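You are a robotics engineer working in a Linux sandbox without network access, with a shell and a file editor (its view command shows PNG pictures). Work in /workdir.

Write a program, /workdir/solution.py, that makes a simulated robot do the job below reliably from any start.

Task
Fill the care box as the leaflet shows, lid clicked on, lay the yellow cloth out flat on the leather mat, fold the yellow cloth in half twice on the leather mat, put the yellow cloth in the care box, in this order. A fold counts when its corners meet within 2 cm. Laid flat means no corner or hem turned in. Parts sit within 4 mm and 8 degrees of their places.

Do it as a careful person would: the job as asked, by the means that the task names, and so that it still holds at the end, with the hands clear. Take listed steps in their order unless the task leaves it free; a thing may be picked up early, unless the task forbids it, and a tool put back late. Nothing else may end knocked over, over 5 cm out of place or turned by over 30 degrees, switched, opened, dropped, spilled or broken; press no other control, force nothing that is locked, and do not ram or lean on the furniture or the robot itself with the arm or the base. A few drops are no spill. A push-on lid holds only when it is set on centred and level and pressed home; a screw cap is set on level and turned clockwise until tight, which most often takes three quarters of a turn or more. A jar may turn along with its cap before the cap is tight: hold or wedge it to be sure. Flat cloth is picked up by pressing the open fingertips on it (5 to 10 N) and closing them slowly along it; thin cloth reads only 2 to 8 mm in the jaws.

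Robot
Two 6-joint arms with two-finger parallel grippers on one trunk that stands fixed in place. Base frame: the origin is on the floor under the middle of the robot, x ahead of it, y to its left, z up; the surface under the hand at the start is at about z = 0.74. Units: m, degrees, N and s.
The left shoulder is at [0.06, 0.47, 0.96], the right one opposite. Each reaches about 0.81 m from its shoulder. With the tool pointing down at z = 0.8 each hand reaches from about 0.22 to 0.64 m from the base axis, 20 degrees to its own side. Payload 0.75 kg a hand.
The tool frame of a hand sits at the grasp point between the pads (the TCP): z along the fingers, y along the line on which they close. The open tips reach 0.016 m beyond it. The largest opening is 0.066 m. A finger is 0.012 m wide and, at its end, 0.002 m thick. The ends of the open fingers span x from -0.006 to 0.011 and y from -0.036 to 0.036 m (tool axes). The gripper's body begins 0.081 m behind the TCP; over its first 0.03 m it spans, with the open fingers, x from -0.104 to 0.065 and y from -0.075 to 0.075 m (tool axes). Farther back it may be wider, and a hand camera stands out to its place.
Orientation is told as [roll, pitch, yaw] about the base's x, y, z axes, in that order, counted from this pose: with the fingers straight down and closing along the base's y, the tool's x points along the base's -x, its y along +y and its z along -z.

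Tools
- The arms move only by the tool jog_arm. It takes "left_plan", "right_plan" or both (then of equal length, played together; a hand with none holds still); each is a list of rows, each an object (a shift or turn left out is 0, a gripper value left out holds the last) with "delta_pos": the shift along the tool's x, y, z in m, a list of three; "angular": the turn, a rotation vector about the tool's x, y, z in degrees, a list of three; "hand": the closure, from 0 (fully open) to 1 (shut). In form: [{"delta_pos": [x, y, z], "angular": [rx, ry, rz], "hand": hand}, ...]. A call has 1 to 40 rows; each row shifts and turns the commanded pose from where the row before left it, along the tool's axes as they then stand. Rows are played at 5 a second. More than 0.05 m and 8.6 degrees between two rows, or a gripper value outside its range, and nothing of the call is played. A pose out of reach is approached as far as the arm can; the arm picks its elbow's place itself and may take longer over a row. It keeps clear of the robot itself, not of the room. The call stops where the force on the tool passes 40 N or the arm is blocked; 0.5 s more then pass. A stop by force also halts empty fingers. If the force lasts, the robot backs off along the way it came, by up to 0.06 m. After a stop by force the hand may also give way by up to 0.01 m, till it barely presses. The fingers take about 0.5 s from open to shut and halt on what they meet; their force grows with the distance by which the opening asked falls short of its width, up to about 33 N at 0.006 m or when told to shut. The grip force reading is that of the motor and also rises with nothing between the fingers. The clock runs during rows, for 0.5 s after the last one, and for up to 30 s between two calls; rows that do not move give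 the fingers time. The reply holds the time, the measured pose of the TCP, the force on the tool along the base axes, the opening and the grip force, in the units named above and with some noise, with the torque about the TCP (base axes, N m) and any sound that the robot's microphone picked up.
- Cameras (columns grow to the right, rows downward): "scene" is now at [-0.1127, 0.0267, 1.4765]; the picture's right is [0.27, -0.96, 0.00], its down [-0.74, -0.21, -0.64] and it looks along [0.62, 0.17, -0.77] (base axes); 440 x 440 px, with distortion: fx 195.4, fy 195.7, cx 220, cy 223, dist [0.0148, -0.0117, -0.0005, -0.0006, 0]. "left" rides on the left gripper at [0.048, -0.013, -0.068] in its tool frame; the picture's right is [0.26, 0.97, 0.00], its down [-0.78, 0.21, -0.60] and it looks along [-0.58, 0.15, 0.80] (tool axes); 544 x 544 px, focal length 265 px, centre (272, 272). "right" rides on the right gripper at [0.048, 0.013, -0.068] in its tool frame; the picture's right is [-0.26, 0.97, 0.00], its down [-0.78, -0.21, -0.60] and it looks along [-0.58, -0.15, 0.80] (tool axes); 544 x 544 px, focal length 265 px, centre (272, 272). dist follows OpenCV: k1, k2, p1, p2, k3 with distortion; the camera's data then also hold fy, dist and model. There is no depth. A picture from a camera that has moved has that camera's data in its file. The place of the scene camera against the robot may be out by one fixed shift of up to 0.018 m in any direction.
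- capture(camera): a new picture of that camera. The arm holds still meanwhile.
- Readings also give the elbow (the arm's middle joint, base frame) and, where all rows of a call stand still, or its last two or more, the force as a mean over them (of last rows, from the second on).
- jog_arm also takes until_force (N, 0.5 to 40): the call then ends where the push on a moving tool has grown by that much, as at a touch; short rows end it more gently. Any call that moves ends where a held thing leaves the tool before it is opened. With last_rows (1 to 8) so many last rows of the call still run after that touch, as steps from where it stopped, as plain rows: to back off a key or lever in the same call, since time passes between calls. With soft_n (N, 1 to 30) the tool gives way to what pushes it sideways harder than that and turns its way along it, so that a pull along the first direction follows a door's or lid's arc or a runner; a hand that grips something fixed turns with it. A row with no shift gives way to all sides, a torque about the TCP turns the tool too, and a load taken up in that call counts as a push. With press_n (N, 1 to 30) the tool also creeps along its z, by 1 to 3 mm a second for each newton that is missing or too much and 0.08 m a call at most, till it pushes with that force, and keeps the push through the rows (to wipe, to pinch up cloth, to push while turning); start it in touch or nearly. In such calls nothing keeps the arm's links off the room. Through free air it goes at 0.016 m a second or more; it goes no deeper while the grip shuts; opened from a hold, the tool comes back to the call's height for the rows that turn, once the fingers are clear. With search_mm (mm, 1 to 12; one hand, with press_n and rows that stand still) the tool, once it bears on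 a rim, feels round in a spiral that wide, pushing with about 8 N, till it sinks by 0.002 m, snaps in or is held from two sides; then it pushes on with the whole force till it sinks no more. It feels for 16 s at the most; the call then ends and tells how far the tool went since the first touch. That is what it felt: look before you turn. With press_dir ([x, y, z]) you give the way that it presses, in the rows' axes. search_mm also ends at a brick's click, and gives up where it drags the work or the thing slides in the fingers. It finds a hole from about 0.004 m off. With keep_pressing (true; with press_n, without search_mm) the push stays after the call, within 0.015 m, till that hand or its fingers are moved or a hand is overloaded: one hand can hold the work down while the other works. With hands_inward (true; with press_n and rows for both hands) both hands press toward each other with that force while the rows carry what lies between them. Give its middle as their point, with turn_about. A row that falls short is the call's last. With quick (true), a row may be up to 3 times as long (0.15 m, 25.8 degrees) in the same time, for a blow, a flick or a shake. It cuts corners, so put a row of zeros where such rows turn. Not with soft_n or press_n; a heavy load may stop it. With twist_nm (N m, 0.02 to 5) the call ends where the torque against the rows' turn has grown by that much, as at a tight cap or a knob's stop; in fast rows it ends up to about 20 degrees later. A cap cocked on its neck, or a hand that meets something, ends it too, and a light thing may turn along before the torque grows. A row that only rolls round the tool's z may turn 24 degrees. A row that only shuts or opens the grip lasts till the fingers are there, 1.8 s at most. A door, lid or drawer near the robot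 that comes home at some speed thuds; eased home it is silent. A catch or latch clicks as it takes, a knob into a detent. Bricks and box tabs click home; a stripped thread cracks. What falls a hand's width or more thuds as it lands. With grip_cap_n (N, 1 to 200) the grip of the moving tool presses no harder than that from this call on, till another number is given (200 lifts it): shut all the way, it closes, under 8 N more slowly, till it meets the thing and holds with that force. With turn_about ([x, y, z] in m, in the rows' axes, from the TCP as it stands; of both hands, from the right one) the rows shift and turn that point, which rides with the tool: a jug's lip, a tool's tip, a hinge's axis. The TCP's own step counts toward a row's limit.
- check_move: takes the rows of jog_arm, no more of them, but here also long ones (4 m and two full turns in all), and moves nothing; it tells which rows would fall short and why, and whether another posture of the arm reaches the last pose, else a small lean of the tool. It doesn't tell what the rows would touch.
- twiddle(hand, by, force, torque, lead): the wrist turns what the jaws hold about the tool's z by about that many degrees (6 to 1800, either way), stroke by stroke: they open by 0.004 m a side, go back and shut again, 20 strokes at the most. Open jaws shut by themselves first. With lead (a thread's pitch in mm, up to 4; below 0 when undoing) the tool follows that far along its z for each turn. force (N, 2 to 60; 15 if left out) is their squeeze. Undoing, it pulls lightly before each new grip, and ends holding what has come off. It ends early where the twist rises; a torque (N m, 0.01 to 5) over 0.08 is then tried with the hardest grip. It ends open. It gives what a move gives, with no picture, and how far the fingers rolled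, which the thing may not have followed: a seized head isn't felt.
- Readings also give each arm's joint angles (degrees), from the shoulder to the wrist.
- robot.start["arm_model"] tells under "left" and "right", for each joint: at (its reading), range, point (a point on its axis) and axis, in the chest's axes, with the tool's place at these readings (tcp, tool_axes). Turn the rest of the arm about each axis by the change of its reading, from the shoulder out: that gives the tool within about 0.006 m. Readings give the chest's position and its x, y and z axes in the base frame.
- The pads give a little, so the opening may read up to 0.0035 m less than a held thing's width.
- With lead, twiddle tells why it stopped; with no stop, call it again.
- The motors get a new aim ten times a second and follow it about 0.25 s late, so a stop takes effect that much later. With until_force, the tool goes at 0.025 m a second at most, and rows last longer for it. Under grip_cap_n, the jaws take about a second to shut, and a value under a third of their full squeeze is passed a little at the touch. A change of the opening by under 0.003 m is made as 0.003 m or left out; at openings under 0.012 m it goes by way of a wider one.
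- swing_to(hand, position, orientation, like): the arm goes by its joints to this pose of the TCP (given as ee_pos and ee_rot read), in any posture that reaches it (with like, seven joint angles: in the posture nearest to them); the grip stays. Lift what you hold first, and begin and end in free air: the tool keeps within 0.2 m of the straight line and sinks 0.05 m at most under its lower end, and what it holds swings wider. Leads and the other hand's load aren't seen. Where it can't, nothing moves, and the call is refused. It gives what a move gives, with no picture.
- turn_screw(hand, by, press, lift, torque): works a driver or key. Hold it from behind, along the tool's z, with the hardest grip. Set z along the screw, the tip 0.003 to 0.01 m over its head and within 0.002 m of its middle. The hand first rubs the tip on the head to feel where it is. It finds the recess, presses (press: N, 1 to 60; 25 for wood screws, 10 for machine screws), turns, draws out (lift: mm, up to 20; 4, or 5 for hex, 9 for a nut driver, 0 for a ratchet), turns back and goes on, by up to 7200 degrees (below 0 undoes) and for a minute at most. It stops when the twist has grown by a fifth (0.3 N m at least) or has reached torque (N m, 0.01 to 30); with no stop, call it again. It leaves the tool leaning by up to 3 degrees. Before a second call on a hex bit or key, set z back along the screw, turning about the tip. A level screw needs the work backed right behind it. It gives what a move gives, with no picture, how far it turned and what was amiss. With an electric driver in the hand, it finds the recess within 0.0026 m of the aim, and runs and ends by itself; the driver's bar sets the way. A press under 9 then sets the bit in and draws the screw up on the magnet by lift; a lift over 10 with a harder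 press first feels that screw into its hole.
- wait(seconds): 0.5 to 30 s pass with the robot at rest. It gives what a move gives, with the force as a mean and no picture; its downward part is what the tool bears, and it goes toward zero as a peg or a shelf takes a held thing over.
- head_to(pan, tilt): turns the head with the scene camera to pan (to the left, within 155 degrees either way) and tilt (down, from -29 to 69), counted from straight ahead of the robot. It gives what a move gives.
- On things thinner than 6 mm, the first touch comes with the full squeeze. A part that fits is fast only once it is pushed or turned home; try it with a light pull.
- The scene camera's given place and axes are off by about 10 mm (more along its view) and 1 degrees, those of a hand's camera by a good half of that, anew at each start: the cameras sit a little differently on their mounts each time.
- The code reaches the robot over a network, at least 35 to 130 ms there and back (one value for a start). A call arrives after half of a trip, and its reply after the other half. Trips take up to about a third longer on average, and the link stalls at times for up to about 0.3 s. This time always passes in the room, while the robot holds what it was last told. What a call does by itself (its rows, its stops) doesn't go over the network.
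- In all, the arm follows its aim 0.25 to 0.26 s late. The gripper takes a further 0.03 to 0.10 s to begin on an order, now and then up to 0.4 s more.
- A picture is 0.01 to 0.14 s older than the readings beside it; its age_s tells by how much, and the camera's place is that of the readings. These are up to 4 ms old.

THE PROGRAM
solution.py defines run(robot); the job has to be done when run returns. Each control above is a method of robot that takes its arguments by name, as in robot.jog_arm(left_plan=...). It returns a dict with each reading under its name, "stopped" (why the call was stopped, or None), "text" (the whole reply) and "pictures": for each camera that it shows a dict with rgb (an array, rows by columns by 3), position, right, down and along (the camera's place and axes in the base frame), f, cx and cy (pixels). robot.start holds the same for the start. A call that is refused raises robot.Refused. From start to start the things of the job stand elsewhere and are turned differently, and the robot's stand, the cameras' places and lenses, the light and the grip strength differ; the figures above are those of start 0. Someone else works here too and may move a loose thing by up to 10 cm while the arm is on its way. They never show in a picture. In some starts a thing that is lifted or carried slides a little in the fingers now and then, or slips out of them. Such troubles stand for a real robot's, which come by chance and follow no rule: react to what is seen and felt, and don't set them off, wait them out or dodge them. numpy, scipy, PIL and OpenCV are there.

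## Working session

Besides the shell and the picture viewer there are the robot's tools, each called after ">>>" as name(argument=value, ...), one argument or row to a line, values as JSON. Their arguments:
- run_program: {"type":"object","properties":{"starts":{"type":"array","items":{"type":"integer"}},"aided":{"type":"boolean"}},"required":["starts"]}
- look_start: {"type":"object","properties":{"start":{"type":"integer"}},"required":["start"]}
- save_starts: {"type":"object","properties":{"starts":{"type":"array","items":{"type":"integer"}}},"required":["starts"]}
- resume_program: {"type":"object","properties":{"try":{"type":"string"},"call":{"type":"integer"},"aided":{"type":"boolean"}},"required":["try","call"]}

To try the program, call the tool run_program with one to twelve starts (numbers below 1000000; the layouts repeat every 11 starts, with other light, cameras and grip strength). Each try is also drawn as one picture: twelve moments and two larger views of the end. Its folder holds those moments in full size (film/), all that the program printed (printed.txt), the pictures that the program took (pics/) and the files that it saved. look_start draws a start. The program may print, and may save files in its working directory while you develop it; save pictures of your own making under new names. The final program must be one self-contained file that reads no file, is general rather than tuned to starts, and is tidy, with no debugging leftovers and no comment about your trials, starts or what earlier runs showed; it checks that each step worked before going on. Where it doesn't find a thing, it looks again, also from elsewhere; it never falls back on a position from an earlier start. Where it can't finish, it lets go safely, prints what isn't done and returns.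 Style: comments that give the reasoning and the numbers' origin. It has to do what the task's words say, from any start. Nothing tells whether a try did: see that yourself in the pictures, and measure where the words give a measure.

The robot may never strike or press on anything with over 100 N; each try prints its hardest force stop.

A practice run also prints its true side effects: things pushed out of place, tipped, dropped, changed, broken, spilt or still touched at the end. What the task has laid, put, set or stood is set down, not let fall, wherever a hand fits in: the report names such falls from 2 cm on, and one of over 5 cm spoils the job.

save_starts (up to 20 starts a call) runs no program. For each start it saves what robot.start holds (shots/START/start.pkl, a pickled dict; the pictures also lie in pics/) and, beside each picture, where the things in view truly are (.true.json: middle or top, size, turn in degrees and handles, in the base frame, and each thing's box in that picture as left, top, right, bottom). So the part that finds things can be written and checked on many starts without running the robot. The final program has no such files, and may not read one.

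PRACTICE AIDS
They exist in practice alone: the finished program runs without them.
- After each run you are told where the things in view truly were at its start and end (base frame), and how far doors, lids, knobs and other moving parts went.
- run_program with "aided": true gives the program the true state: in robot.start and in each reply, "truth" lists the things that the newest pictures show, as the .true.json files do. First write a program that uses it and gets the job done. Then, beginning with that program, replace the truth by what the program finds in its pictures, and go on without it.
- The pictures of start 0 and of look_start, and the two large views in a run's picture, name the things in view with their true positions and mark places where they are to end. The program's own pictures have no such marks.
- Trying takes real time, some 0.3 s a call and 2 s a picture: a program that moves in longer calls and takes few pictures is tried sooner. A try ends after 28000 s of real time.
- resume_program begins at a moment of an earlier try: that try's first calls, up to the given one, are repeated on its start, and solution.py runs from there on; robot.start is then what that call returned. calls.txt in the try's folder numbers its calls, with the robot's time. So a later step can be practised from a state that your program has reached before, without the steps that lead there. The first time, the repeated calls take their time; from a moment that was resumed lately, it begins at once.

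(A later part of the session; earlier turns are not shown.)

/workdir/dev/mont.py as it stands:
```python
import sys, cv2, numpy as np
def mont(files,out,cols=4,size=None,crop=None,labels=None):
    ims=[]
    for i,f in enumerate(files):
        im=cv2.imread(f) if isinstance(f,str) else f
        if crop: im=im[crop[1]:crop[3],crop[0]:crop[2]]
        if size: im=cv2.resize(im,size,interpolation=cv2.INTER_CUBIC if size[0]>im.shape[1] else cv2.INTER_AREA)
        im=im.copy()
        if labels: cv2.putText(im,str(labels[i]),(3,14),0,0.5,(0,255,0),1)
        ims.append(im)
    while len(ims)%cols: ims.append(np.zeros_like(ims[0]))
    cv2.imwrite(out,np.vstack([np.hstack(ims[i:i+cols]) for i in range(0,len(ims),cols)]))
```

```bash
cd /workdir; python3 -c "
import json,pickle,numpy as np
from scipy.spatial.transform import Rotation as R
np.set_printoptions(precision=4,suppress=True,linewidth=200)
for i in range(20):
    d=pickle.load(open(f'shots/{i}/start.pkl','rb'))
    print('---',i,d['chest position'],d['chest axes'][0],d['head pan, tilt'], d['arm_model']['left']['point'][1],d['arm_model']['right']['point'][1])
    p=d['pictures']['scene']; print('  scene',p['position'],p['f'],p['cx'],p['cy'],p.get('dist'),p['rgb'].shape)
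    for h in('left','right'):
        p=d['pictures'][h]
        Rt=R.from_euler('xyz',d[h+'_ee_rot'],degrees=True).as_matrix()@np.diag([-1,1,-1])
        print('  ',h,d[h+'_ee_pos'],Rt.T@(p['position']-d[h+'_ee_pos']),Rt.T@p['along'],Rt.T@p['right'],p['f'],p['cx'],p['cy'],p.get('dist'),p['rgb'].shape)
"
python3 -c "
import cv2
a=cv2.imread('shots/5/pics/000_left.png')[::-1,::-1][:240,220:]
b=cv2.imread('shots/1/pics/000_left.png')[::-1,::-1][:240,220:]
import numpy as np
cv2.imwrite('dev/m.png',cv2.resize(np.hstack([a,b]),None,fx=3,fy=3,interpolation=cv2.INTER_CUBIC))
"
```

```text
--- 0 [-0.0001, 0.0, 0.9599] [1.0, 0.0004, 0.0] [15.8, 50.1] [0.06, 0.47, 0.0] [0.06, -0.47, 0.0]
  scene [-0.1127  0.0267  1.4765] 195.4 220.0 223.0 [ 0.0148 -0.0117 -0.0005 -0.0006  0.    ] (440, 440, 3)
   left [0.3324, 0.2543, 1.0656] [ 0.0487 -0.013  -0.0681] [-0.5758  0.1527  0.8032] [ 0.2557  0.9667 -0.0004] 264.7 272.0 272.0 None (544, 544, 3)
   right [0.362, -0.6722, 1.059] [ 0.0481  0.0124 -0.068 ] [-0.5756 -0.1527  0.8034] [-0.2572  0.9664 -0.0007] 264.7 272.0 272.0 None (544, 544, 3)
--- 1 [0.0001, 0.0001, 0.9598] [1.0, 0.0, 0.0] [14.7, 51.6] [0.06, 0.47, 0.0] [0.06, -0.47, 0.0]
  scene [-0.114   0.0244  1.4741] 235.1 220.0 223.0 [ 0.0148 -0.0117 -0.0005 -0.0006  0.    ] (440, 440, 3)
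   left [0.3332, 0.2518, 1.0608] [ 0.0467 -0.013  -0.0679] [-0.5769  0.153   0.8024] [ 0.256   0.9667 -0.0001] 264.7 272.0 272.0 None (544, 544, 3)
   right [0.3393, -0.0958, 1.0279] [ 0.047   0.0125 -0.0678] [-0.5774 -0.154   0.8018] [-0.2564  0.9666  0.0011] 264.7 272.0 272.0 None (544, 544, 3)
--- 2 [-0.0001, 0.0001, 0.9602] [1.0, 0.0, 0.0] [6.9, 53.9] [0.06, 0.47, 0.0] [0.06, -0.47, 0.0]
  scene [-0.1149  0.0112  1.4703] 201.4 220.0 223.0 [ 0.0148 -0.0117 -0.0005 -0.0006  0.    ] (440, 440, 3)
   left [0.308, 0.1741, 1.0826] [ 0.0486 -0.0123 -0.0678] [-0.5778  0.1527  0.8017] [ 0.2552  0.9669 -0.0003] 264.7 272.0 272.0 None (544, 544, 3)
   right [0.3428, -0.0816, 0.9954] [ 0.0484  0.0127 -0.0681] [-0.5776 -0.1524  0.802 ] [-0.2567  0.9665 -0.0013] 264.7 272.0 272.0 None (544, 544, 3)
--- 3 [-0.0, 0.0001, 0.9601] [1.0, 0.0004, 0.0] [16.4, 43.2] [0.06, 0.47, 0.0] [0.06, -0.47, 0.0]
  scene [-0.1045  0.0301  1.489 ] 193.6 220.0 223.0 [ 0.0148 -0.0117 -0.0005 -0.0006  0.    ] (440, 440, 3)
   left [0.4596, 0.3415, 0.9859] [ 0.0459 -0.0125 -0.0677] [-0.577   0.1526  0.8024] [0.2563 0.9667 0.0005] 264.7 272.0 272.0 None (544, 544, 3)
   right [0.3508, -0.0283, 0.9759] [ 0.0468  0.0129 -0.0681] [-0.5769 -0.1536  0.8023] [-0.2561  0.9667  0.001 ] 264.7 272.0 272.0 None (544, 544, 3)
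--- 4 [-0.0001, -0.0002, 0.96] [1.0, 0.0, 0.0] [11.7, 52.6] [0.06, 0.47, 0.0] [0.06, -0.47, 0.0]
  scene [-0.1144  0.0192  1.4723] 234.4 220.0 223.0 [ 0.0148 -0.0117 -0.0005 -0.0006  0.    ] (440, 440, 3)
   left [0.3999, 0.2847, 1.0388] [ 0.0482 -0.0113 -0.0673] [-0.5774  0.1525  0.8021] [0.2557 0.9668 0.0002] 264.7 272.0 272.0 None (544, 544, 3)
   right [0.3638, -0.669, 1.0633] [ 0.0477  0.0136 -0.0681] [-0.5767 -0.1535  0.8024] [-0.2563  0.9667  0.0008] 264.7 272.0 272.0 None (544, 544, 3)
--- 5 [-0.0, -0.0, 0.9599] [1.0, 0.0004, 0.0] [11.8, 45.2] [0.06, 0.47, 0.0] [0.06, -0.47, 0.0]
  scene [-0.1047  0.0214  1.4853] 229.7 220.0 223.0 [ 0.0148 -0.0117 -0.0005 -0.0006  0.    ] (440, 440, 3)
   left [0.3644, 0.2035, 1.0079] [ 0.0467 -0.0128 -0.068 ] [-0.5767  0.154   0.8023] [ 0.2574  0.9663 -0.0004] 264.7 272.0 272.0 None (544, 544, 3)
   right [0.3417, -0.0852, 1.0262] [ 0.0467  0.0125 -0.068 ] [-0.5781 -0.1518  0.8017] [-0.2547  0.967  -0.0006] 264.7 272.0 272.0 None (544, 544, 3)
--- 6 [-0.0, 0.0001, 0.9601] [1.0, 0.0, 0.0] [7.9, 52.1] [0.06, 0.47, 0.0] [0.06, -0.47, 0.0]
  scene [-0.1125  0.0131  1.4733] 186.9 220.0 223.0 [ 0.0148 -0.0117 -0.0005 -0.0006  0.    ] (440, 440, 3)
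   left [0.3943, 0.2638, 1.0661] [ 0.0485 -0.0133 -0.0679] [-0.5772  0.1526  0.8023] [0.2566 0.9665 0.0008] 264.7 272.0 272.0 None (544, 544, 3)
   right [0.3744, -0.6497, 1.007] [ 0.0491  0.0121 -0.0674] [-0.5781 -0.1519  0.8018] [-0.2538  0.9673  0.0003] 264.7 272.0 272.0 None (544, 544, 3)
--- 7 [0.0001, 0.0001, 0.96] [1.0, 0.0, 0.0] [18.8, 57.7] [0.06, 0.47, 0.0] [0.06, -0.47, 0.0]
  scene [-0.1248  0.028   1.4642] 188.3 220.0 223.0 [ 0.0148 -0.0117 -0.0005 -0.0006  0.    ] (440, 440, 3)
   left [0.3462, 0.2337, 1.0242] [ 0.0463 -0.0123 -0.0677] [-0.578   0.1521  0.8017] [0.2557 0.9668 0.001 ] 264.7 272.0 272.0 None (544, 544, 3)
   right [0.2826, -0.0564, 1.0324] [ 0.0465  0.0129 -0.068 ] [-0.5769 -0.1531  0.8023] [-0.2575  0.9663 -0.0007] 264.7 272.0 272.0 None (544, 544, 3)
--- 8 [-0.0002, -0.0, 0.96] [1.0, 0.0, 0.0] [15.5, 57.3] [0.06, 0.47, 0.0] [0.06, -0.47, 0.0]
  scene [-0.1226  0.0234  1.465 ] 228.6 220.0 223.0 [ 0.0148 -0.0117 -0.0005 -0.0006  0.    ] (440, 440, 3)
   left [0.4384, 0.3142, 1.0442] [ 0.0461 -0.0124 -0.0679] [-0.5759  0.1524  0.8032] [0.256  0.9667 0.0001] 264.7 272.0 272.0 None (544, 544, 3)
   right [0.2877, -0.0278, 1.0687] [ 0.0466  0.013  -0.068 ] [-0.5762 -0.1531  0.8028] [-0.2557  0.9667  0.0008] 264.7 272.0 272.0 None (544, 544, 3)
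--- 9 [-0.0001, -0.0001, 0.9599] [1.0, 0.0, 0.0] [10.8, 58.0] [0.06, 0.47, 0.0] [0.06, -0.47, 0.0]
  scene [-0.1221  0.0162  1.4639] 209.3 220.0 223.0 [ 0.0148 -0.0117 -0.0005 -0.0006  0.    ] (440, 440, 3)
   left [0.3715, 0.1901, 1.0065] [ 0.0486 -0.0136 -0.0679] [-0.577   0.1527  0.8023] [ 0.2554  0.9668 -0.0004] 264.7 272.0 272.0 None (544, 544, 3)
   right [0.3616, -0.6724, 1.0422] [ 0.0485  0.012  -0.0682] [-0.577  -0.1527  0.8022] [-0.2572  0.9664 -0.0009] 264.7 272.0 272.0 None (544, 544, 3)
--- 10 [-0.0, 0.0001, 0.9601] [1.0, 0.0, 0.0] [18.5, 45.3] [0.06, 0.47, 0.0] [0.06, -0.47, 0.0]
  scene [-0.108   0.0332  1.4852] 185.0 220.0 223.0 [ 0.0148 -0.0117 -0.0005 -0.0006  0.    ] (440, 440, 3)
   left [0.3679, 0.1971, 1.0265] [ 0.0471 -0.014  -0.0677] [-0.5763  0.1516  0.8031] [0.2555 0.9668 0.0008] 264.7 272.0 272.0 None (544, 544, 3)
   right [0.3477, -0.0565, 1.0142] [ 0.0469  0.0117 -0.0681] [-0.576  -0.1542  0.8028] [-0.257   0.9664  0.0012] 264.7 272.0 272.0 None (544, 544, 3)
--- 11 [-0.0001, 0.0001, 0.9601] [1.0, 0.0, 0.0] [8.6, 49.7] [0.06, 0.47, 0.0] [0.06, -0.47, 0.0]
  scene [-0.1094  0.0147  1.4773] 193.6 220.0 223.0 [ 0.0148 -0.0117 -0.0005 -0.0006  0.    ] (440, 440, 3)
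   left [0.3718, 0.1901, 1.0093] [ 0.0475 -0.0113 -0.0679] [-0.5767  0.1526  0.8025] [0.256  0.9666 0.0003] 264.7 272.0 272.0 None (544, 544, 3)
   right [0.3614, -0.6718, 1.0342] [ 0.0477  0.0133 -0.0683] [-0.5767 -0.1529  0.8025] [-0.2562  0.9666  0.0001] 264.7 272.0 272.0 None (544, 544, 3)
--- 12 [-0.0, 0.0001, 0.9601] [1.0, 0.0, 0.0] [14.7, 53.1] [0.06, 0.47, 0.0] [0.06, -0.47, 0.0]
  scene [-0.1162  0.0238  1.4715] 228.4 220.0 223.0 [ 0.0148 -0.0117 -0.0005 -0.0006  0.    ] (440, 440, 3)
   left [0.3786, 0.293, 1.0345] [ 0.0478 -0.0136 -0.0679] [-0.5773  0.1523  0.8022] [0.2564 0.9666 0.001 ] 264.7 272.0 272.0 None (544, 544, 3)
   right [0.3712, -0.6566, 1.0498] [ 0.0473  0.0118 -0.068 ] [-0.5773 -0.1538  0.8019] [-0.2556  0.9668  0.0016] 264.7 272.0 272.0 None (544, 544, 3)
--- 13 [-0.0, -0.0, 0.9602] [1.0, 0.0, 0.0] [4.5, 49.6] [0.06, 0.47, 0.0] [0.06, -0.47, 0.0]
  scene [-0.1085  0.0077  1.4775] 185.5 220.0 223.0 [ 0.0148 -0.0117 -0.0005 -0.0006  0.    ] (440, 440, 3)
   left [0.3587, 0.2141, 1.0183] [ 0.0487 -0.0126 -0.068 ] [-0.5761  0.1521  0.803 ] [0.2561 0.9666 0.0008] 264.7 272.0 272.0 None (544, 544, 3)
   right [0.3597, -0.6742, 1.0314] [ 0.0486  0.0125 -0.0678] [-0.5775 -0.1535  0.8019] [-0.2562  0.9666  0.0005] 264.7 272.0 272.0 None (544, 544, 3)
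--- 14 [-0.0, -0.0001, 0.96] [1.0, 0.0, 0.0] [13.4, 52.5] [0.06, 0.47, 0.0] [0.06, -0.47, 0.0]
  scene [-0.1149  0.0219  1.4725] 235.0 220.0 223.0 [ 0.0148 -0.0117 -0.0005 -0.0006  0.    ] (440, 440, 3)
   left [0.3009, 0.1854, 1.0799] [ 0.0468 -0.012  -0.0678] [-0.5767  0.1517  0.8028] [0.2552 0.967  0.0006] 264.7 272.0 272.0 None (544, 544, 3)
   right [0.375, -0.6464, 0.9795] [ 0.0471  0.0129 -0.0679] [-0.5766 -0.1543  0.8023] [-0.2567  0.9665  0.0014] 264.7 272.0 272.0 None (544, 544, 3)
--- 15 [-0.0, 0.0001, 0.9601] [1.0, 0.0, 0.0] [13.8, 46.7] [0.06, 0.47, 0.0] [0.06, -0.47, 0.0]
  scene [-0.1073  0.0245  1.4826] 193.4 220.0 223.0 [ 0.0148 -0.0117 -0.0005 -0.0006  0.    ] (440, 440, 3)
   left [0.3593, 0.212, 1.0186] [ 0.0463 -0.0129 -0.0679] [-0.5765  0.1518  0.803 ] [0.2563 0.9666 0.0014] 264.7 272.0 272.0 None (544, 544, 3)
   right [0.2788, -0.0735, 1.0645] [ 0.0468  0.0126 -0.0684] [-0.5781 -0.1528  0.8016] [-0.2544  0.9671  0.0011] 264.7 272.0 272.0 None (544, 544, 3)
--- 16 [-0.0001, 0.0001, 0.96] [1.0, 0.0, 0.0] [11.6, 50.0] [0.06, 0.47, 0.0] [0.06, -0.47, 0.0]
  scene [-0.1107  0.0198  1.4768] 227.3 220.0 223.0 [ 0.0148 -0.0117 -0.0005 -0.0006  0.    ] (440, 440, 3)
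   left [0.3402, 0.2424, 1.0298] [ 0.0465 -0.0119 -0.0678] [-0.5764  0.1546  0.8024] [ 0.2568  0.9665 -0.0017] 264.7 272.0 272.0 None (544, 544, 3)
   right [0.2856, -0.0382, 1.0558] [ 0.047   0.0132 -0.068 ] [-0.5772 -0.1519  0.8023] [-0.2552  0.967  -0.0005] 264.7 272.0 272.0 None (544, 544, 3)
--- 17 [0.0, -0.0002, 0.9599] [1.0, 0.0, 0.0] [12.9, 55.3] [0.06, 0.47, 0.0] [0.06, -0.47, 0.0]
  scene [-0.1186  0.0203  1.4681] 233.8 220.0 223.0 [ 0.0148 -0.0117 -0.0005 -0.0006  0.    ] (440, 440, 3)
   left [0.4411, 0.3897, 1.0703] [ 0.0486 -0.0119 -0.068 ] [-0.5772  0.1522  0.8023] [ 0.2549  0.967  -0.0001] 264.7 272.0 272.0 None (544, 544, 3)
   right [0.3746, -0.6499, 1.0286] [ 0.0483  0.0129 -0.0684] [-0.5772 -0.1528  0.8022] [-0.2569  0.9665 -0.0008] 264.7 272.0 272.0 None (544, 544, 3)
--- 18 [-0.0, -0.0001, 0.96] [1.0, 0.0, 0.0] [15.2, 54.5] [0.06, 0.47, 0.0] [0.06, -0.47, 0.0]
  scene [-0.1184  0.0241  1.4692] 198.2 220.0 223.0 [ 0.0148 -0.0117 -0.0005 -0.0006  0.    ] (440, 440, 3)
   left [0.4187, 0.2904, 1.033] [ 0.0466 -0.0131 -0.0679] [-0.5773  0.151   0.8025] [0.2552 0.9669 0.0016] 264.7 272.0 272.0 None (544, 544, 3)
   right [0.2841, -0.0491, 1.0511] [ 0.0464  0.0123 -0.0682] [-0.5765 -0.1533  0.8025] [-0.2561  0.9667  0.0007] 264.7 272.0 272.0 None (544, 544, 3)
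--- 19 [0.0002, -0.0001, 0.9599] [1.0, 0.0004, 0.0] [11.8, 46.2] [0.06, 0.47, 0.0] [0.06, -0.47, 0.0]
  scene [-0.1059  0.0212  1.4835] 209.7 220.0 223.0 [ 0.0148 -0.0117 -0.0005 -0.0006  0.    ] (440, 440, 3)
   left [0.414, 0.3703, 1.0511] [ 0.0488 -0.0121 -0.0681] [-0.5779  0.1531  0.8016] [ 0.2541  0.9672 -0.0014] 264.7 272.0 272.0 None (544, 544, 3)
   right [0.2844, -0.0492, 1.0588] [ 0.0485  0.0123 -0.0681] [-0.5778 -0.1508  0.8022] [-0.2563  0.9666 -0.003 ] 264.7 272.0 272.0 None (544, 544, 3)
```

View /workdir/dev/m.png

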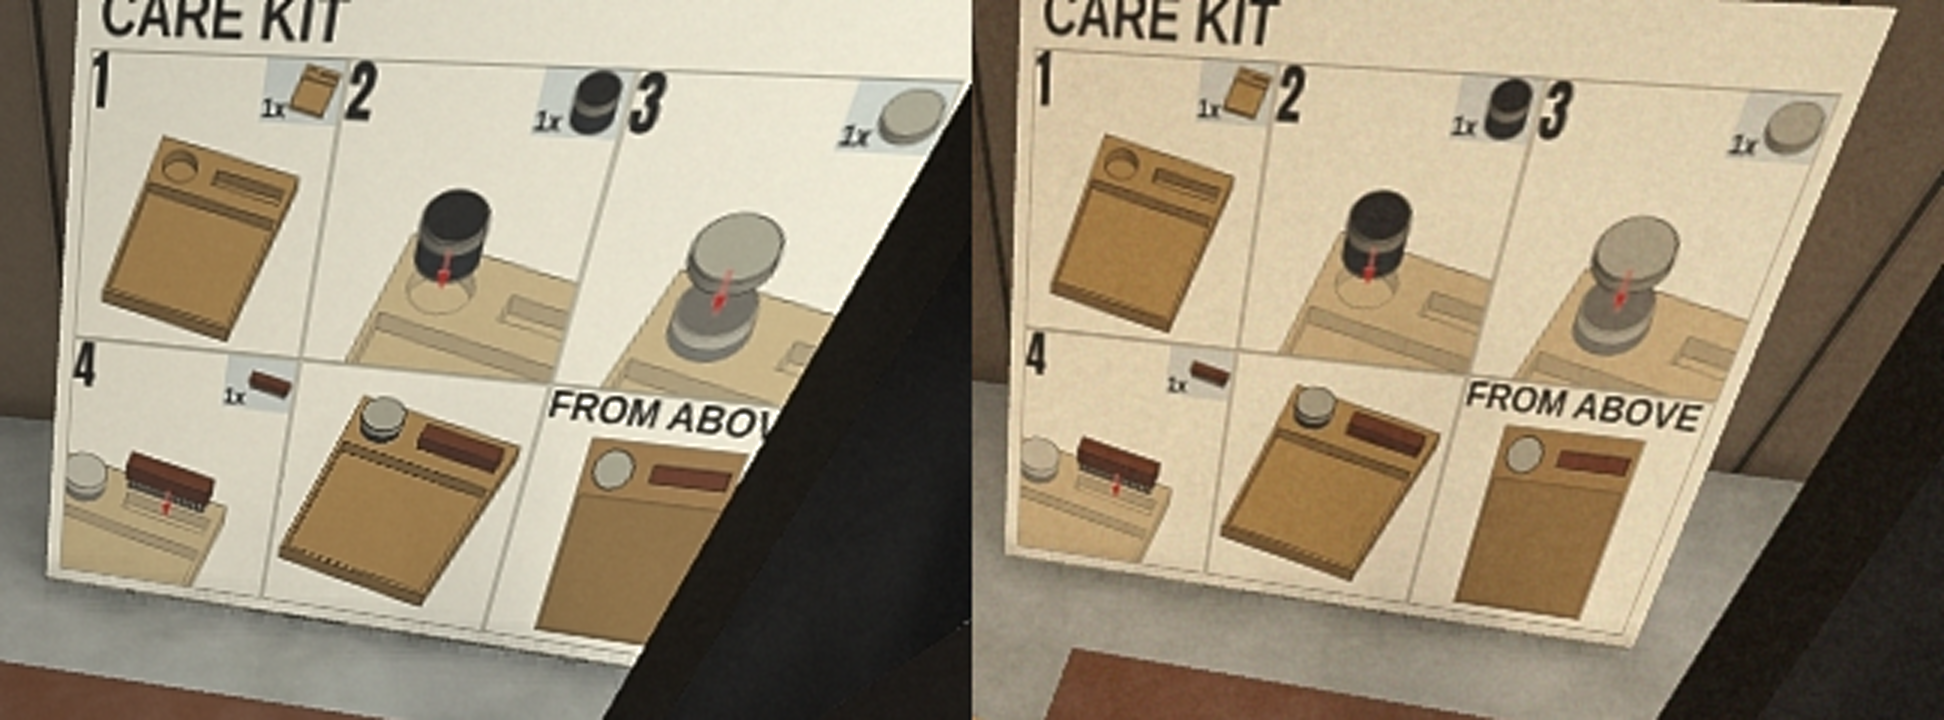

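```bash
cd /workdir; cat > solution.py <<'E'
import numpy as np, time, os, pickle
from scipy.spatial.transform import Rotation as Rot
np.set_printoptions(precision=4,suppress=True,linewidth=200)
def run(robot):
    print(os.getcwd(), os.listdir('.'))
    def show(tag,r,t0):
        print(tag,'wall %.1f'%(time.time()-t0),'t',r['time'],r['stopped'],list(r.get('pictures',{})),r['left_ee_pos'],r['left_ee_rot'],r['left_wrist_force'],r['left_width'])
    t0=time.time(); r=robot.jog_arm(left_plan=[{}]*2); show('still',r,t0); print(r['text']); print(r.keys())
    t0=time.time(); r=robot.jog_arm(left_plan=[{}]*2); show('still',r,t0)
    for k in range(3):
        t0=time.time(); r=robot.jog_arm(left_plan=[{'delta_pos':[0,0,0.02]}]*2); show('down4',r,t0)
    t0=time.time(); r=robot.wait(seconds=2); show('wait',r,t0)
    for k in range(4):
        t0=time.time(); r=robot.jog_arm(left_plan=[{'delta_pos':[0,0.002,0.0]}]); show('y2mm',r,t0)
    for k in range(4):
        t0=time.time(); r=robot.jog_arm(left_plan=[{'delta_pos':[0,-0.002,0.0]}]); show('-y2mm',r,t0)
    for k in range(4):
        t0=time.time(); r=robot.jog_arm(left_plan=[{'delta_pos':[0,0,-0.002]}]); show('up2mm',r,t0)
    t0=time.time(); r=robot.jog_arm(left_plan=[{'delta_pos':[0,0,-0.002]}]*40); show('up80',r,t0)
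    t0=time.time(); r=robot.capture(camera='left'); print('cap',time.time()-t0,r.keys(),r['text'])
    t0=time.time(); r=robot.capture(camera='scene'); print('cap',time.time()-t0)
    t0=time.time(); r=robot.check_move(left_plan=[{'delta_pos':[-0.4,0,0.2]}]); print('chk',time.time()-t0,r)
    t0=time.time(); r=robot.head_to(pan=15,tilt=55); show('head',r,t0)
    t0=time.time(); r=robot.jog_arm(left_plan=[{'hand':1.0}]); show('shut',r,t0)
    t0=time.time(); r=robot.capture(camera='left')
    t0=time.time(); r=robot.jog_arm(left_plan=[{'hand':0.5}]); show('half',r,t0)
    t0=time.time(); r=robot.capture(camera='left')
    pickle.dump({'a':1},open('test.pkl','wb'))
E
```

```text
(no output)
```

>>> run_program(
  starts=[0],
  aided=true,
)

```text
start 0: the program ran to its end; ended at 30 s after 27 calls; force stops 0; side effects: none; picture: runs/003_start0/film.png
truly, at the start (base frame, m): care box middle [0.435, 0.39, 0.753], turned -28.0 degrees; polish tin middle [0.567, -0.036, 0.759], turned -91.0 degrees; polish brush middle [0.638, -0.175, 0.757], turned 77.0 degrees; polish tin lid middle [0.513, -0.116, 0.745], turned -83.0 degrees; yellow cloth middle [0.389, -0.132, 0.758], its own corners [[0.358, -0.022, 0.741], [0.364, -0.124, 0.741], [0.49, -0.228, 0.741], [0.319, -0.151, 0.741]], 24% lying open; leather mat top [0.455, 0.195, 0.742], turned -90.0 degrees; care box top [0.418, 0.357, 0.747], turned -28.0 degrees; long candle arm middle [0.31, -0.595, 0.769], turned -90.0 degrees; candlestick foot middle [0.49, -0.595, 0.819], turned -90.0 degrees; drip pan middle [0.41, -0.355, 0.745], turned -90.0 degrees; drip pan middle [0.315, -0.355, 0.745], turned -90.0 degrees
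truly, at the end (base frame, m): care box middle [0.435, 0.39, 0.753], turned -28.0 degrees; polish tin middle [0.567, -0.036, 0.759], turned -91.0 degrees; polish brush middle [0.638, -0.175, 0.757], turned 77.0 degrees; polish tin lid middle [0.513, -0.116, 0.745], turned -83.0 degrees; yellow cloth middle [0.389, -0.132, 0.758], its own corners [[0.358, -0.022, 0.741], [0.364, -0.124, 0.741], [0.49, -0.228, 0.741], [0.319, -0.151, 0.741]], 24% lying open; leather mat top [0.455, 0.195, 0.742], turned -90.0 degrees; care box top [0.418, 0.357, 0.747], turned -28.0 degrees; long candle arm middle [0.31, -0.595, 0.769], turned -90.0 degrees; candlestick foot middle [0.49, -0.595, 0.819], turned -90.0 degrees; drip pan middle [0.41, -0.355, 0.745], turned -90.0 degrees; drip pan middle [0.315, -0.355, 0.745], turned -90.0 degrees
l 3.2 t 25.9 None [] [0.332, 0.2541, 1.0261] [1.2, 1.4, -0.1] [1.0, -0.8, -4.4] 0.066
cap 0.7478535175323486 dict_keys(['stopped', 'text', 'taken', 'truth', 'pictures']) taken
cap 0.44139742851257324
chk 0.1446702480316162 {'stopped': None, 'text': 'left hand would fall short: row 1 (row 1: the arm is stretched; short by 0.14 m and 0.0 degrees; no clear posture reaches the last pose from here)', 'left hand would fall short': 'row 1 (row 1: the arm is stretched; short by 0.14 m and 0.0 degrees; no clear posture reaches the last pose from here)', 'truth': [{'name': 'care box', 'centre': [0.435, 0.39, 0.753], 'size': [0.216, 0.29, 0.022], 'yaw': -28.0, 'tilt': 1, 'foot_top_z': [0.74, 0.766]}, {'name': 'polish tin', 'centre': [0.567, -0.036, 0.759], 'size': [0.052, 0.052, 0.038], 'yaw': -91.0, 'tilt': 0, 'foot_top_z': [0.74, 0.778]}, {'name': 'polish brush', 'centre': [0.638, -0.175, 0.757], 'size': [0.106, 0.024, 0.035], 'yaw': 77.0, 'tilt': 0, 'foot_top_z':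 [0.74, 0.775]}, {'name': 'polish tin lid', 'centre': [0.513, -0.116, 0.745], 'size': [0.057, 0.057, 0.011], 'yaw': -83.0, 'tilt': 0, 'foot_top_z': [0.74, 0.751]}, {'name': 'yellow cloth', 'centre': [0.389, -0.132, 0.758], 'corners': [[0.358, -0.022, 0.741], [0.422, -0.271, 0.763], [0.49, -0.228, 0.741], [0.369, -0.014, 0.765]], 'top_z': 0.792, 'own_corners': [[0.358, -0.022, 0.741], [0.364, -0.124, 0.741], [0.49, -0.228, 0.741], [0.319, -0.151, 0.741]], 'lies_open': 0.24}, {'name': 'leather mat', 'top': [0.455, 0.195, 0.742], 'size': [0.36, 0.386], 'yaw': -90.0}, {'name': 'care box', 'top': [0.418, 0.357, 0.747], 'size': [0.2, 0.2], 'yaw': -28.0}, {'name': 'long candle arm', 'centre': [0.31, -0.595, 0.769], 'size': [0.26, 0.025, 0.057], 'yaw': -90.0, 'tilt': 0, 'foot_top_z': [0.74, 0.797]}, {'name': 'candlestick foot', 'centre': [0.49, -0.595, 0.819], 'size': [0.128, 0.128, 0.158], 'yaw': -90.0, 'tilt': 0, 'foot_top_z': [0.74, 0.897]}, {'name': 'drip pan', 'centre': [0.41, -0.355, 0.745], 'size': [0.052, 0.052, 0.011], 'yaw': -90.0, 'tilt': 0, 'foot_top_z': [0.74, 0.751]}, {'name': 'drip pan', 'centre': [0.315, -0.355, 0.745], 'size': [0.052, 0.052, 0.011], 'yaw': -90.0, 'tilt': 0, 'foot_top_z': [0.74, 0.751]}], 'pictures': {}}
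head wall 0.5 t 27.4 None [] [0.3321, 0.254, 1.0266] [1.1, 1.3, -0.1] [-0.1, -1.5, -3.6] 0.066
shut wall 0.5 t 28.6 None [] [0.3319, 0.2542, 1.027] [1.1, 1.3, -0.1] [-1.0, 0.8, -3.7] 0.0
half wall 0.4 t 29.7 None [] [0.3319, 0.2543, 1.0274] [1.1, 1.3, -0.1] [0.6, -0.5, -2.9] 0.033
```

```bash
cd /workdir; ls -R runs/003_start0; cut -c1-260 runs/003_start0/printed.txt; cat runs/003_start0/calls.txt | head -8
```

```text
runs/003_start0:
calls.txt
film
film.png
pics
printed.txt
solution.py
test.pkl

runs/003_start0/film:
00_0s.png
01_5s.png
02_5s.png
03_10s.png
04_10s.png
05_16s.png
06_16s.png
07_26s.png
08_26s.png
09_26s.png
10_26s.png
11_30s.png

runs/003_start0/pics:
000_left.json
000_left.png
000_right.json
000_right.png
000_scene.json
000_scene.png
024_left.json
024_left.png
025_scene.json
025_scene.png
029_left.json
029_left.png
031_left.json
031_left.png
/workdir/runs/003_start0 ['.link', 'solution.py', 'printed.txt', 'pics']
still wall 0.4 t 1.0 None [] [0.3324, 0.254, 1.0656] [0.5, 0.6, -0.1] [0.9, -1.1, 2.1] 0.066
time: 1.0
left_ee_pos: [0.3324, 0.254, 1.0656]
left_ee_rot: [0.5, 0.6, -0.1]
left_wrist_force: [0.9, -1.1, 2.1]
left_mean force: [1.08, -0.65, 1.36]
left_ft_torque: [0.14, 0.13, -0.02]
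left_width: 0.066
left_finger_force: 0.1
left_joint angles: [38.5, -1.7, 0.0, 91.0, 0.0, 91.6, 38.3]
left_elbow: [0.1, 0.4393, 1.2621]
right_ee_pos: [0.361, -0.6718, 1.0592]
right_ee_rot: [0.9, 1.7, -0.1]
right_wrist_force: [-3.2, 2.3, -2.6]
right_mean force: [-2.53, 1.77, -2.06]
right_ft_torque: [-0.1, -0.1, 0.02]
right_width: 0.066
right_finger_force: 0.0
right_joint angles: [-33.8, 1.8, 0.0, 88.0, -0.2, 92.1, -33.7]
right_elbow: [0.1169, -0.508, 1.258]
left joints allow a turn about the tool's z of: [210.0, -130.0]
chest position: [-0.0001, 0.0, 0.9599]
chest axes: [[1.0, 0.0, 0.0], [0.0, 1.0, 0.0], [0.0, 0.0, 1.0]]
head pan, tilt: [15.8, 50.1]
dict_keys(['stopped', 'text', 'time', 'left_ee_pos', 'left_ee_rot', 'left_wrist_force', 'left_mean force', 'left_ft_torque', 'left_width', 'left_finger_force', 'left_joint angles', 'left_elbow', 'right_ee_pos', 'right_ee_rot', 'right_wrist_force', 'right_mean 
still wall 0.4 t 2.0 None [] [0.3323, 0.254, 1.0655] [0.5, 0.6, -0.1] [1.4, -0.8, 2.1] 0.066
down4 wall 0.4 t 3.0 None [] [0.3319, 0.2544, 1.0294] [0.3, 0.4, -0.1] [1.4, -0.4, 2.0] 0.066
down4 wall 0.4 t 4.0 None [] [0.3313, 0.2551, 0.9904] [0.2, 0.2, 0.0] [-0.5, -0.5, 2.8] 0.066
down4 wall 0.4 t 5.0 None [] [0.3315, 0.2546, 0.95] [0.2, 0.2, 0.0] [1.6, -0.3, 2.1] 0.066
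wait wall 1.2 t 7.7 None [] [0.3309, 0.2547, 0.949] [0.2, 0.2, 0.0] [-0.3, 0.2, 2.2] 0.066
y2mm wall 0.3 t 8.5 None [] [0.3309, 0.255, 0.9488] [0.3, 0.3, 0.0] [0.8, -0.8, 1.8] 0.066
y2mm wall 0.3 t 9.3 None [] [0.331, 0.2571, 0.9474] [0.4, 0.5, 0.0] [1.7, -2.1, 1.3] 0.066
y2mm wall 0.4 t 10.1 None [] [0.3312, 0.2589, 0.9464] [0.5, 0.6, 0.0] [3.2, -2.7, 2.1] 0.066
y2mm wall 0.5 t 10.9 None [] [0.3312, 0.2604, 0.9456] [0.6, 0.7, 0.0] [3.4, -2.7, 1.3] 0.066
-y2mm wall 0.3 t 11.7 None [] [0.3313, 0.2609, 0.9454] [0.6, 0.7, 0.0] [2.0, -1.4, 0.8] 0.066
-y2mm wall 0.3 t 12.5 None [] [0.3312, 0.2608, 0.9454] [0.6, 0.7, 0.0] [-0.2, 0.1, 0.0] 0.066
-y2mm wall 0.4 t 13.3 None [] [0.3302, 0.2593, 0.9455] [0.6, 0.7, 0.0] [-3.6, 3.4, -1.3] 0.066
-y2mm wall 0.3 t 14.1 None [] [0.3306, 0.2579, 0.946] [0.5, 0.6, 0.0] [-4.6, 2.3, -1.1] 0.066
up2mm wall 0.4 t 14.9 None [] [0.3308, 0.2568, 0.9472] [0.5, 0.6, 0.0] [-3.2, 2.7, -0.7] 0.066
up2mm wall 0.4 t 15.7 None [] [0.3305, 0.2566, 0.9485] [0.6, 0.7, 0.0] [-3.1, 3.2, -1.9] 0.066
up2mm wall 0.6 t 16.5 None [] [0.33, 0.2562, 0.9495] [0.8, 0.9, 0.0] [-1.5, 2.1, -2.1] 0.066
up2mm wall 0.3 t 17.3 None [] [0.3299, 0.2561, 0.9507] [0.8, 0.9, 0.0] [-2.2, 1.1, -3.5] 0.066
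up80 wall 3.2 t 25.9 None [] [0.332, 0.2541, 1.0261] [1.2, 1.4, -0.1] [1.0, -0.8, -4.4] 0.066
cap 0.7478535175323486 dict_keys(['stopped', 'text', 'taken', 'truth', 'pictures']) taken
cap 0.44139742851257324
chk 0.1446702480316162 {'stopped': None, 'text': 'left hand would fall short: row 1 (row 1: the arm is stretched; short by 0.14 m and 0.0 degrees; no clear posture reaches the last pose from here)', 'left hand would fall short': 'row 1 (row 1: the arm is stret
head wall 0.5 t 27.4 None [] [0.3321, 0.254, 1.0266] [1.1, 1.3, -0.1] [-0.1, -1.5, -3.6] 0.066
shut wall 0.5 t 28.6 None [] [0.3319, 0.2542, 1.027] [1.1, 1.3, -0.1] [-1.0, 0.8, -3.7] 0.0
half wall 0.4 t 29.7 None [] [0.3319, 0.2543, 1.0274] [1.1, 1.3, -0.1] [0.6, -0.5, -2.9] 0.033
1 1.0 s jog_arm
2 2.0 s jog_arm
3 3.0 s jog_arm
4 4.0 s jog_arm
5 5.0 s jog_arm
6 7.7 s wait
7 8.5 s jog_arm
8 9.3 s jog_arm
```

View /workdir/runs/003_start0/film.png

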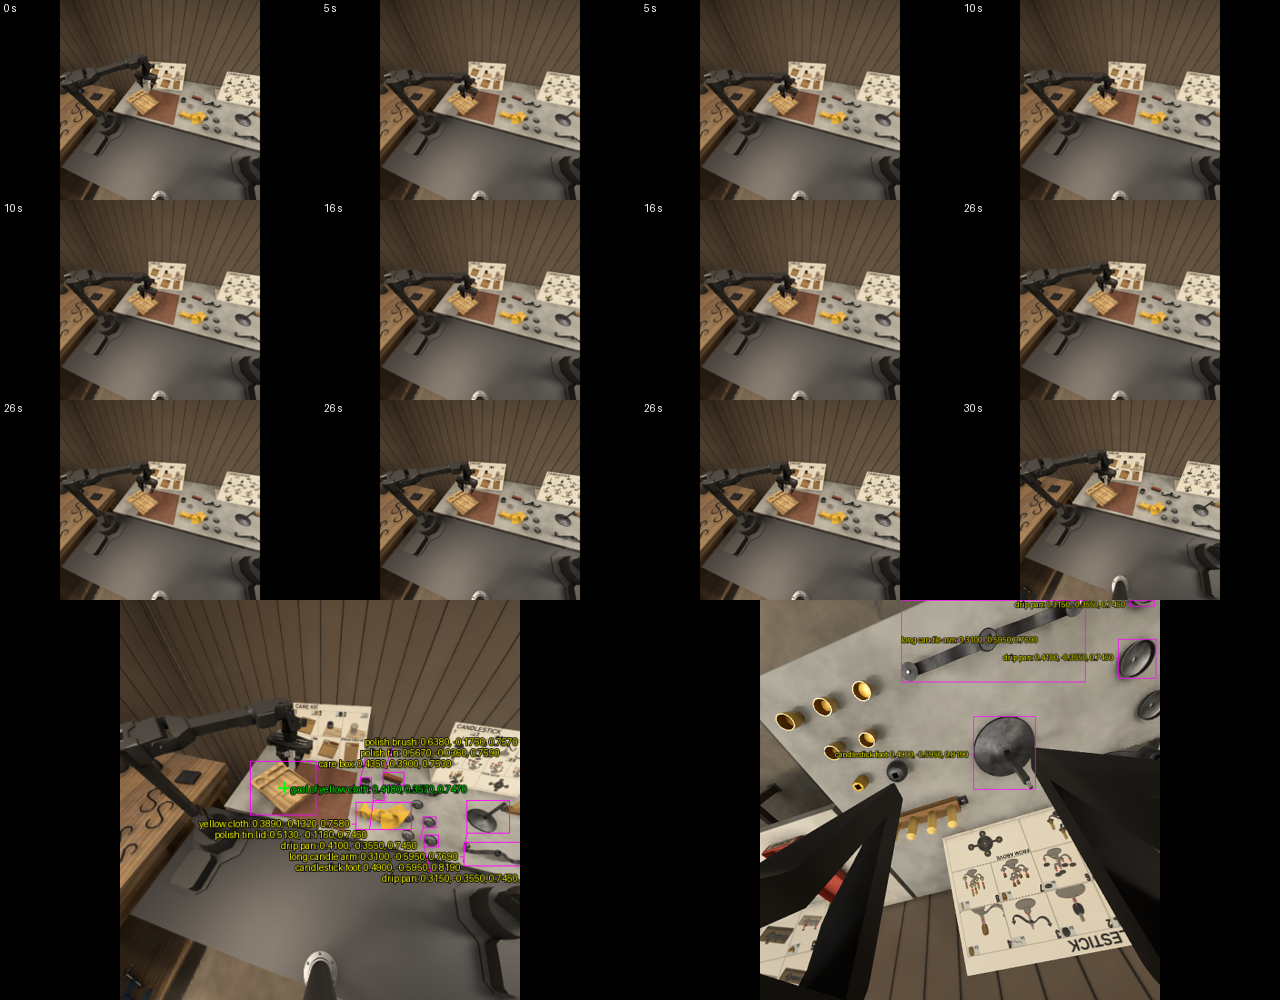

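```bash
cd /workdir; cat > dev/base.py <<'E'
import numpy as np, time, os, pickle
from scipy.spatial.transform import Rotation as Rot
np.set_printoptions(precision=4,suppress=True,linewidth=200)
FLIP=np.diag([-1.,1.,-1.])
SH={'left':np.array([0.06,0.47,0.96]),'right':np.array([0.06,-0.47,0.96])}
def rotv(v): return Rot.from_rotvec(v).as_matrix()
def logR(R): return Rot.from_matrix(R).as_rotvec()
def rz(d): return rotv([0,0,np.radians(d)])
def ry(d): return rotv([0,np.radians(d),0])
def rx(d): return rotv([np.radians(d),0,0])
def R_of(rot): return Rot.from_euler('xyz',rot,degrees=True).as_matrix()@FLIP
def ori(yaw,tilt=0,az=None):
    """yaw about vertical; then fingers lean by tilt toward azimuth az"""
    if az is None: az=yaw
    return rz(az)@ry(-tilt)@rz(yaw-az)@FLIP
def azim(h,p):
    d=np.array(p)[:2]-SH[h][:2]; return np.degrees(np.arctan2(d[1],d[0]))
class B:
    def __init__(s,robot):
        s.robot=robot; s.r=robot.start; s.log=[]; s.pics=[]
        s.cmd={h:s.pose(h) for h in SH}
        s.truth=robot.start.get('truth')
    def pose(s,h): return np.array(s.r[h+'_ee_pos']),R_of(s.r[h+'_ee_rot'])
    def rows(s,h,way,step=0.04,ang=8.0,nrows=None):
        p0,R0=s.cmd[h]; out=[]
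        for k,(p1,R1) in enumerate(way):
            p1=np.array(p1,float); rv=logR(R0.T@R1)
            n=max(1,int(np.ceil(max(np.linalg.norm(p1-p0)/step,np.degrees(np.linalg.norm(rv))/ang))))
            if nrows: n=nrows[k]
            for i in range(n):
                Ri=R0@rotv(rv*i/n)
                out.append({'delta_pos':(Ri.T@(p1-p0)/n).tolist(),'angular':np.degrees(rv/n).tolist()})
            p0,R0=p1,R1
        s.cmd[h]=(p0,R0)
        return out
    def jog(s,plans,**kw):
        n=max(len(v) for v in plans.values())
        plans={h:v+[{}]*(n-len(v)) for h,v in plans.items()}
        for i in range(0,n,40):
            s.r=s.robot.jog_arm(**{h+'_plan':v[i:i+40] for h,v in plans.items()},**kw)
            s.log.append({k:v for k,v in s.r.items() if k not in('pictures',)})
            if s.r['stopped']:
                print('STOP',s.r['stopped'])
                for h in plans: s.cmd[h]=s.pose(h)
                break
        return s.r
    def move(s,h,p,R=None,step=0.04,ang=8.0,**kw):
        if R is None: R=s.cmd[h][1]
        return s.jog({h:s.rows(h,[(p,R)],step,ang)},**kw)
    def settle(s,h,p,R,n=3,tol=0.001):
        for i in range(n):
            pm,Rm=s.pose(h); e=np.array(p)-pm; er=logR(R@Rm.T)
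            if np.linalg.norm(e)<tol and np.linalg.norm(er)<0.008: break
            s.move(h,s.cmd[h][0]+e,rotv(er)@s.cmd[h][1])
    def grip(s,h,c,n=1,**kw): return s.jog({h:[{'hand':c}]*n},**kw)
    def cap(s,cam,tag=''):
        r=s.robot.capture(camera=cam); pic=dict(r['pictures'][cam]); pic['cam']=cam; pic['tag']=tag
        pic['state']={k:v for k,v in s.r.items() if k not in('pictures','truth','text')}
        pic['cmd']=dict(s.cmd); pic['truth']=r.get('truth'); s.truth=r.get('truth'); s.pics.append(pic); return pic
    def T(s,name):
        return [o for o in s.truth if o['name']==name][0]
    def save(s):
        pickle.dump({'pics':s.pics,'log':s.log,'start':s.robot.start},open('data.pkl','wb'))
E
cat > solution.py <<'E'
import sys; sys.path.insert(0,'/workdir/dev')
from base import *
def run(robot):
    b=B(robot); rng=np.random.default_rng(1)
    b.cap('scene')
    b.move('right',[0.3,-0.45,1.05],ori(0))
    h='left'
    for k in range(36):
        p=np.array([rng.uniform(0.27,0.5),rng.uniform(0.1,0.5),rng.uniform(0.82,1.0)])
        tgt=np.array([0.47,0.28])
        yaw=np.degrees(np.arctan2(tgt[1]-p[1],tgt[0]+0.12-p[0]))-15+rng.uniform(-35,35)
        R=ori(yaw,rng.uniform(-20,12),azim(h,p)+rng.uniform(-40,40))
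        b.move(h,p,R); b.cap(h)
    b.move('left',[0.3,0.5,1.05],ori(0))
    h='right'
    for k in range(20):
        p=np.array([rng.uniform(0.25,0.42),rng.uniform(-0.15,0.02),rng.uniform(0.85,1.0)])
        R=ori(rng.uniform(40,90),rng.uniform(-10,15),azim(h,p))
        b.move(h,p,R); b.cap(h)
    for p,yaw in (([0.33,-0.05,0.86],0),([0.33,-0.15,0.86],15),([0.33,-0.22,0.86],15),([0.40,-0.22,0.86],90),([0.42,-0.13,0.86],150)):
        b.move(h,p,ori(yaw,-10)); b.cap(h,'cloth')
    b.cap('scene')
    b.save()
E
```

```text
(no output)
```

>>> run_program(
  starts=[1,4,12],
  aided=true,
)

```text
start 1: the program ran to its end; ended at 118 s after 126 calls; force stops 0; side effects: none; picture: runs/004_start1/film.png
truly, at the start (base frame, m): care box middle [0.425, 0.459, 0.752], turned 81.0 degrees; polish tin middle [0.517, -0.023, 0.759], turned -69.0 degrees; polish brush middle [0.651, -0.134, 0.757], turned 77.0 degrees; polish tin lid middle [0.557, -0.11, 0.745], turned 173.0 degrees; yellow cloth middle [0.389, -0.132, 0.758], its own corners [[0.358, -0.022, 0.741], [0.364, -0.124, 0.741], [0.49, -0.229, 0.741], [0.319, -0.151, 0.741]], 24% lying open; leather mat top [0.455, 0.195, 0.742], turned -90.0 degrees; care box top [0.461, 0.453, 0.746], turned 81.0 degrees; drip pan middle [0.315, -0.26, 0.745], turned -90.0 degrees; drip pan middle [0.41, -0.26, 0.745], turned -90.0 degrees; drip pan middle [0.315, -0.355, 0.745], turned -90.0 degrees; drip pan middle [0.5, -0.307, 0.745], turned -90.0 degrees; drip pan middle [0.41, -0.355, 0.745], turned -90.0 degrees; short candle arm middle [0.585, -0.32, 0.767], turned -90.0 degrees
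truly, at the end (base frame, m): care box middle [0.425, 0.459, 0.752], turned 81.0 degrees; polish tin middle [0.517, -0.023, 0.759], turned -69.0 degrees; polish brush middle [0.651, -0.134, 0.757], turned 77.0 degrees; polish tin lid middle [0.557, -0.11, 0.745], turned 173.0 degrees; yellow cloth middle [0.389, -0.132, 0.758], its own corners [[0.358, -0.022, 0.741], [0.364, -0.124, 0.741], [0.49, -0.229, 0.741], [0.319, -0.151, 0.741]], 24% lying open; leather mat top [0.455, 0.195, 0.742], turned -90.0 degrees; care box top [0.461, 0.453, 0.746], turned 81.0 degrees; drip pan middle [0.41, -0.26, 0.745], turned -90.0 degrees; drip pan middle [0.315, -0.26, 0.745], turned -90.0 degrees; drip pan middle [0.5, -0.307, 0.745], turned -90.0 degrees; drip pan middle [0.41, -0.355, 0.745], turned -90.0 degrees; short candle arm middle [0.585, -0.32, 0.767], turned -90.0 degrees; drip pan middle [0.315, -0.355, 0.745], turned -90.0 degrees; flat offcut middle [0.265, 0.752, 0.888], turned -173.0 degrees; large forged hook middle [0.07, 0.73, 0.883], turned -172.0 degrees; large forged hook middle [0.12, 0.82, 0.883], turned -158.0 degrees

start 4: the program ran to its end; ended at 118 s after 126 calls; force stops 0; side effects: none; picture: runs/004_start4/film.png
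truly, at the start (base frame, m): care box middle [0.489, 0.428, 0.752], turned -101.0 degrees; polish tin middle [0.465, -0.044, 0.759], turned -2.0 degrees; polish brush middle [0.68, -0.155, 0.757], turned -9.0 degrees; polish tin lid middle [0.568, -0.142, 0.745], turned 91.0 degrees; yellow cloth middle [0.389, -0.132, 0.758], its own corners [[0.358, -0.022, 0.741], [0.364, -0.124, 0.741], [0.49, -0.229, 0.741], [0.319, -0.151, 0.741]], 24% lying open; leather mat top [0.455, 0.195, 0.742], turned -90.0 degrees; care box top [0.453, 0.435, 0.746], turned -101.0 degrees; long candle arm middle [0.31, -0.595, 0.769], turned -90.0 degrees; candlestick foot middle [0.49, -0.595, 0.819], turned -90.0 degrees
truly, at the end (base frame, m): care box middle [0.502, 0.503, 0.751], turned -91.0 degrees; polish tin middle [0.465, -0.044, 0.759], turned -2.0 degrees; polish brush middle [0.68, -0.155, 0.757], turned -9.0 degrees; polish tin lid middle [0.568, -0.142, 0.745], turned 91.0 degrees; yellow cloth middle [0.389, -0.132, 0.758], its own corners [[0.358, -0.022, 0.741], [0.364, -0.124, 0.741], [0.49, -0.229, 0.741], [0.319, -0.151, 0.741]], 24% lying open; leather mat top [0.455, 0.195, 0.742], turned -90.0 degrees; care box top [0.465, 0.504, 0.745], turned -91.0 degrees; drip pan middle [0.41, -0.26, 0.745], turned -90.0 degrees; drip pan middle [0.315, -0.26, 0.745], turned -90.0 degrees; drip pan middle [0.5, -0.307, 0.745], turned -90.0 degrees; drip pan middle [0.41, -0.355, 0.745], turned -90.0 degrees; short candle arm middle [0.585, -0.32, 0.767], turned -90.0 degrees; drip pan middle [0.315, -0.355, 0.745], turned -90.0 degrees; flat offcut middle [0.265, 0.752, 0.888], turned -173.0 degrees; large forged hook middle [0.07, 0.73, 0.883], turned -172.0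 degrees

start 12: the program ran to its end; ended at 129 s after 126 calls; force stops 0; side effects: none; picture: runs/004_start12/film.png
truly, at the start (base frame, m): care box middle [0.425, 0.459, 0.752], turned 81.0 degrees; polish tin middle [0.517, -0.023, 0.759], turned -69.0 degrees; polish brush middle [0.651, -0.134, 0.757], turned 77.0 degrees; polish tin lid middle [0.557, -0.11, 0.745], turned 173.0 degrees; yellow cloth middle [0.389, -0.132, 0.758], its own corners [[0.358, -0.022, 0.741], [0.364, -0.124, 0.741], [0.49, -0.229, 0.741], [0.319, -0.151, 0.741]], 24% lying open; leather mat top [0.455, 0.195, 0.742], turned -90.0 degrees; care box top [0.461, 0.453, 0.746], turned 81.0 degrees; long candle arm middle [0.31, -0.595, 0.769], turned -90.0 degrees; candlestick foot middle [0.49, -0.595, 0.819], turned -90.0 degrees; drip pan middle [0.41, -0.355, 0.745], turned -90.0 degrees; drip pan middle [0.315, -0.355, 0.745], turned -90.0 degrees
truly, at the end (base frame, m): care box middle [0.425, 0.459, 0.752], turned 81.0 degrees; polish tin middle [0.517, -0.023, 0.759], turned -69.0 degrees; polish brush middle [0.651, -0.134, 0.757], turned 77.0 degrees; polish tin lid middle [0.557, -0.11, 0.745], turned 173.0 degrees; yellow cloth middle [0.389, -0.132, 0.758], its own corners [[0.358, -0.022, 0.741], [0.364, -0.124, 0.741], [0.49, -0.229, 0.741], [0.319, -0.151, 0.741]], 24% lying open; leather mat top [0.455, 0.195, 0.742], turned -90.0 degrees; care box top [0.461, 0.453, 0.746], turned 81.0 degrees; drip pan middle [0.41, -0.26, 0.745], turned -90.0 degrees; drip pan middle [0.315, -0.26, 0.745], turned -90.0 degrees; drip pan middle [0.5, -0.307, 0.745], turned -90.0 degrees; drip pan middle [0.41, -0.355, 0.745], turned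 -90.0 degrees; short candle arm middle [0.585, -0.32, 0.767], turned -90.0 degrees; drip pan middle [0.315, -0.355, 0.745], turned -90.0 degrees; flat offcut middle [0.265, 0.752, 0.888], turned -173.0 degrees; large forged hook middle [0.07, 0.73, 0.883], turned -172.0 degrees; large forged hook middle [0.12, 0.82, 0.883], turned -158.0 degrees
```

```bash
cd /workdir; python3 -c "
import sys; sys.path.insert(0,'dev')
from mont import *
import pickle
d=pickle.load(open('runs/004_start4/data.pkl','rb'))
last=None
for i,p in enumerate(d['pics']):
    t=[o for o in p['truth'] if o['name']=='care box'][0]
    if last!=(t['centre'],t['yaw']): print(i,p['state']['time'],t['centre'],t['yaw'],p['state']['left_ee_pos'])
    last=(t['centre'],t['yaw'])
d=pickle.load(open('runs/004_start1/data.pkl','rb'))
P=d['pics']
mont([p['rgb'][...,::-1] for p in P[1:13]+P[37:45]],'dev/m.png',cols=5,size=(360,360))
mont([p['rgb'][...,::-1] for p in P[57:63]],'dev/m2.png',cols=3,size=(640,640))
"
```

```text
0 0.0 [0.489, 0.428, 0.752] -101.0 [0.3999, 0.2847, 1.0388]
34 71.4 [0.502, 0.503, 0.751] -91.0 [0.2994, 0.191, 0.92]
```

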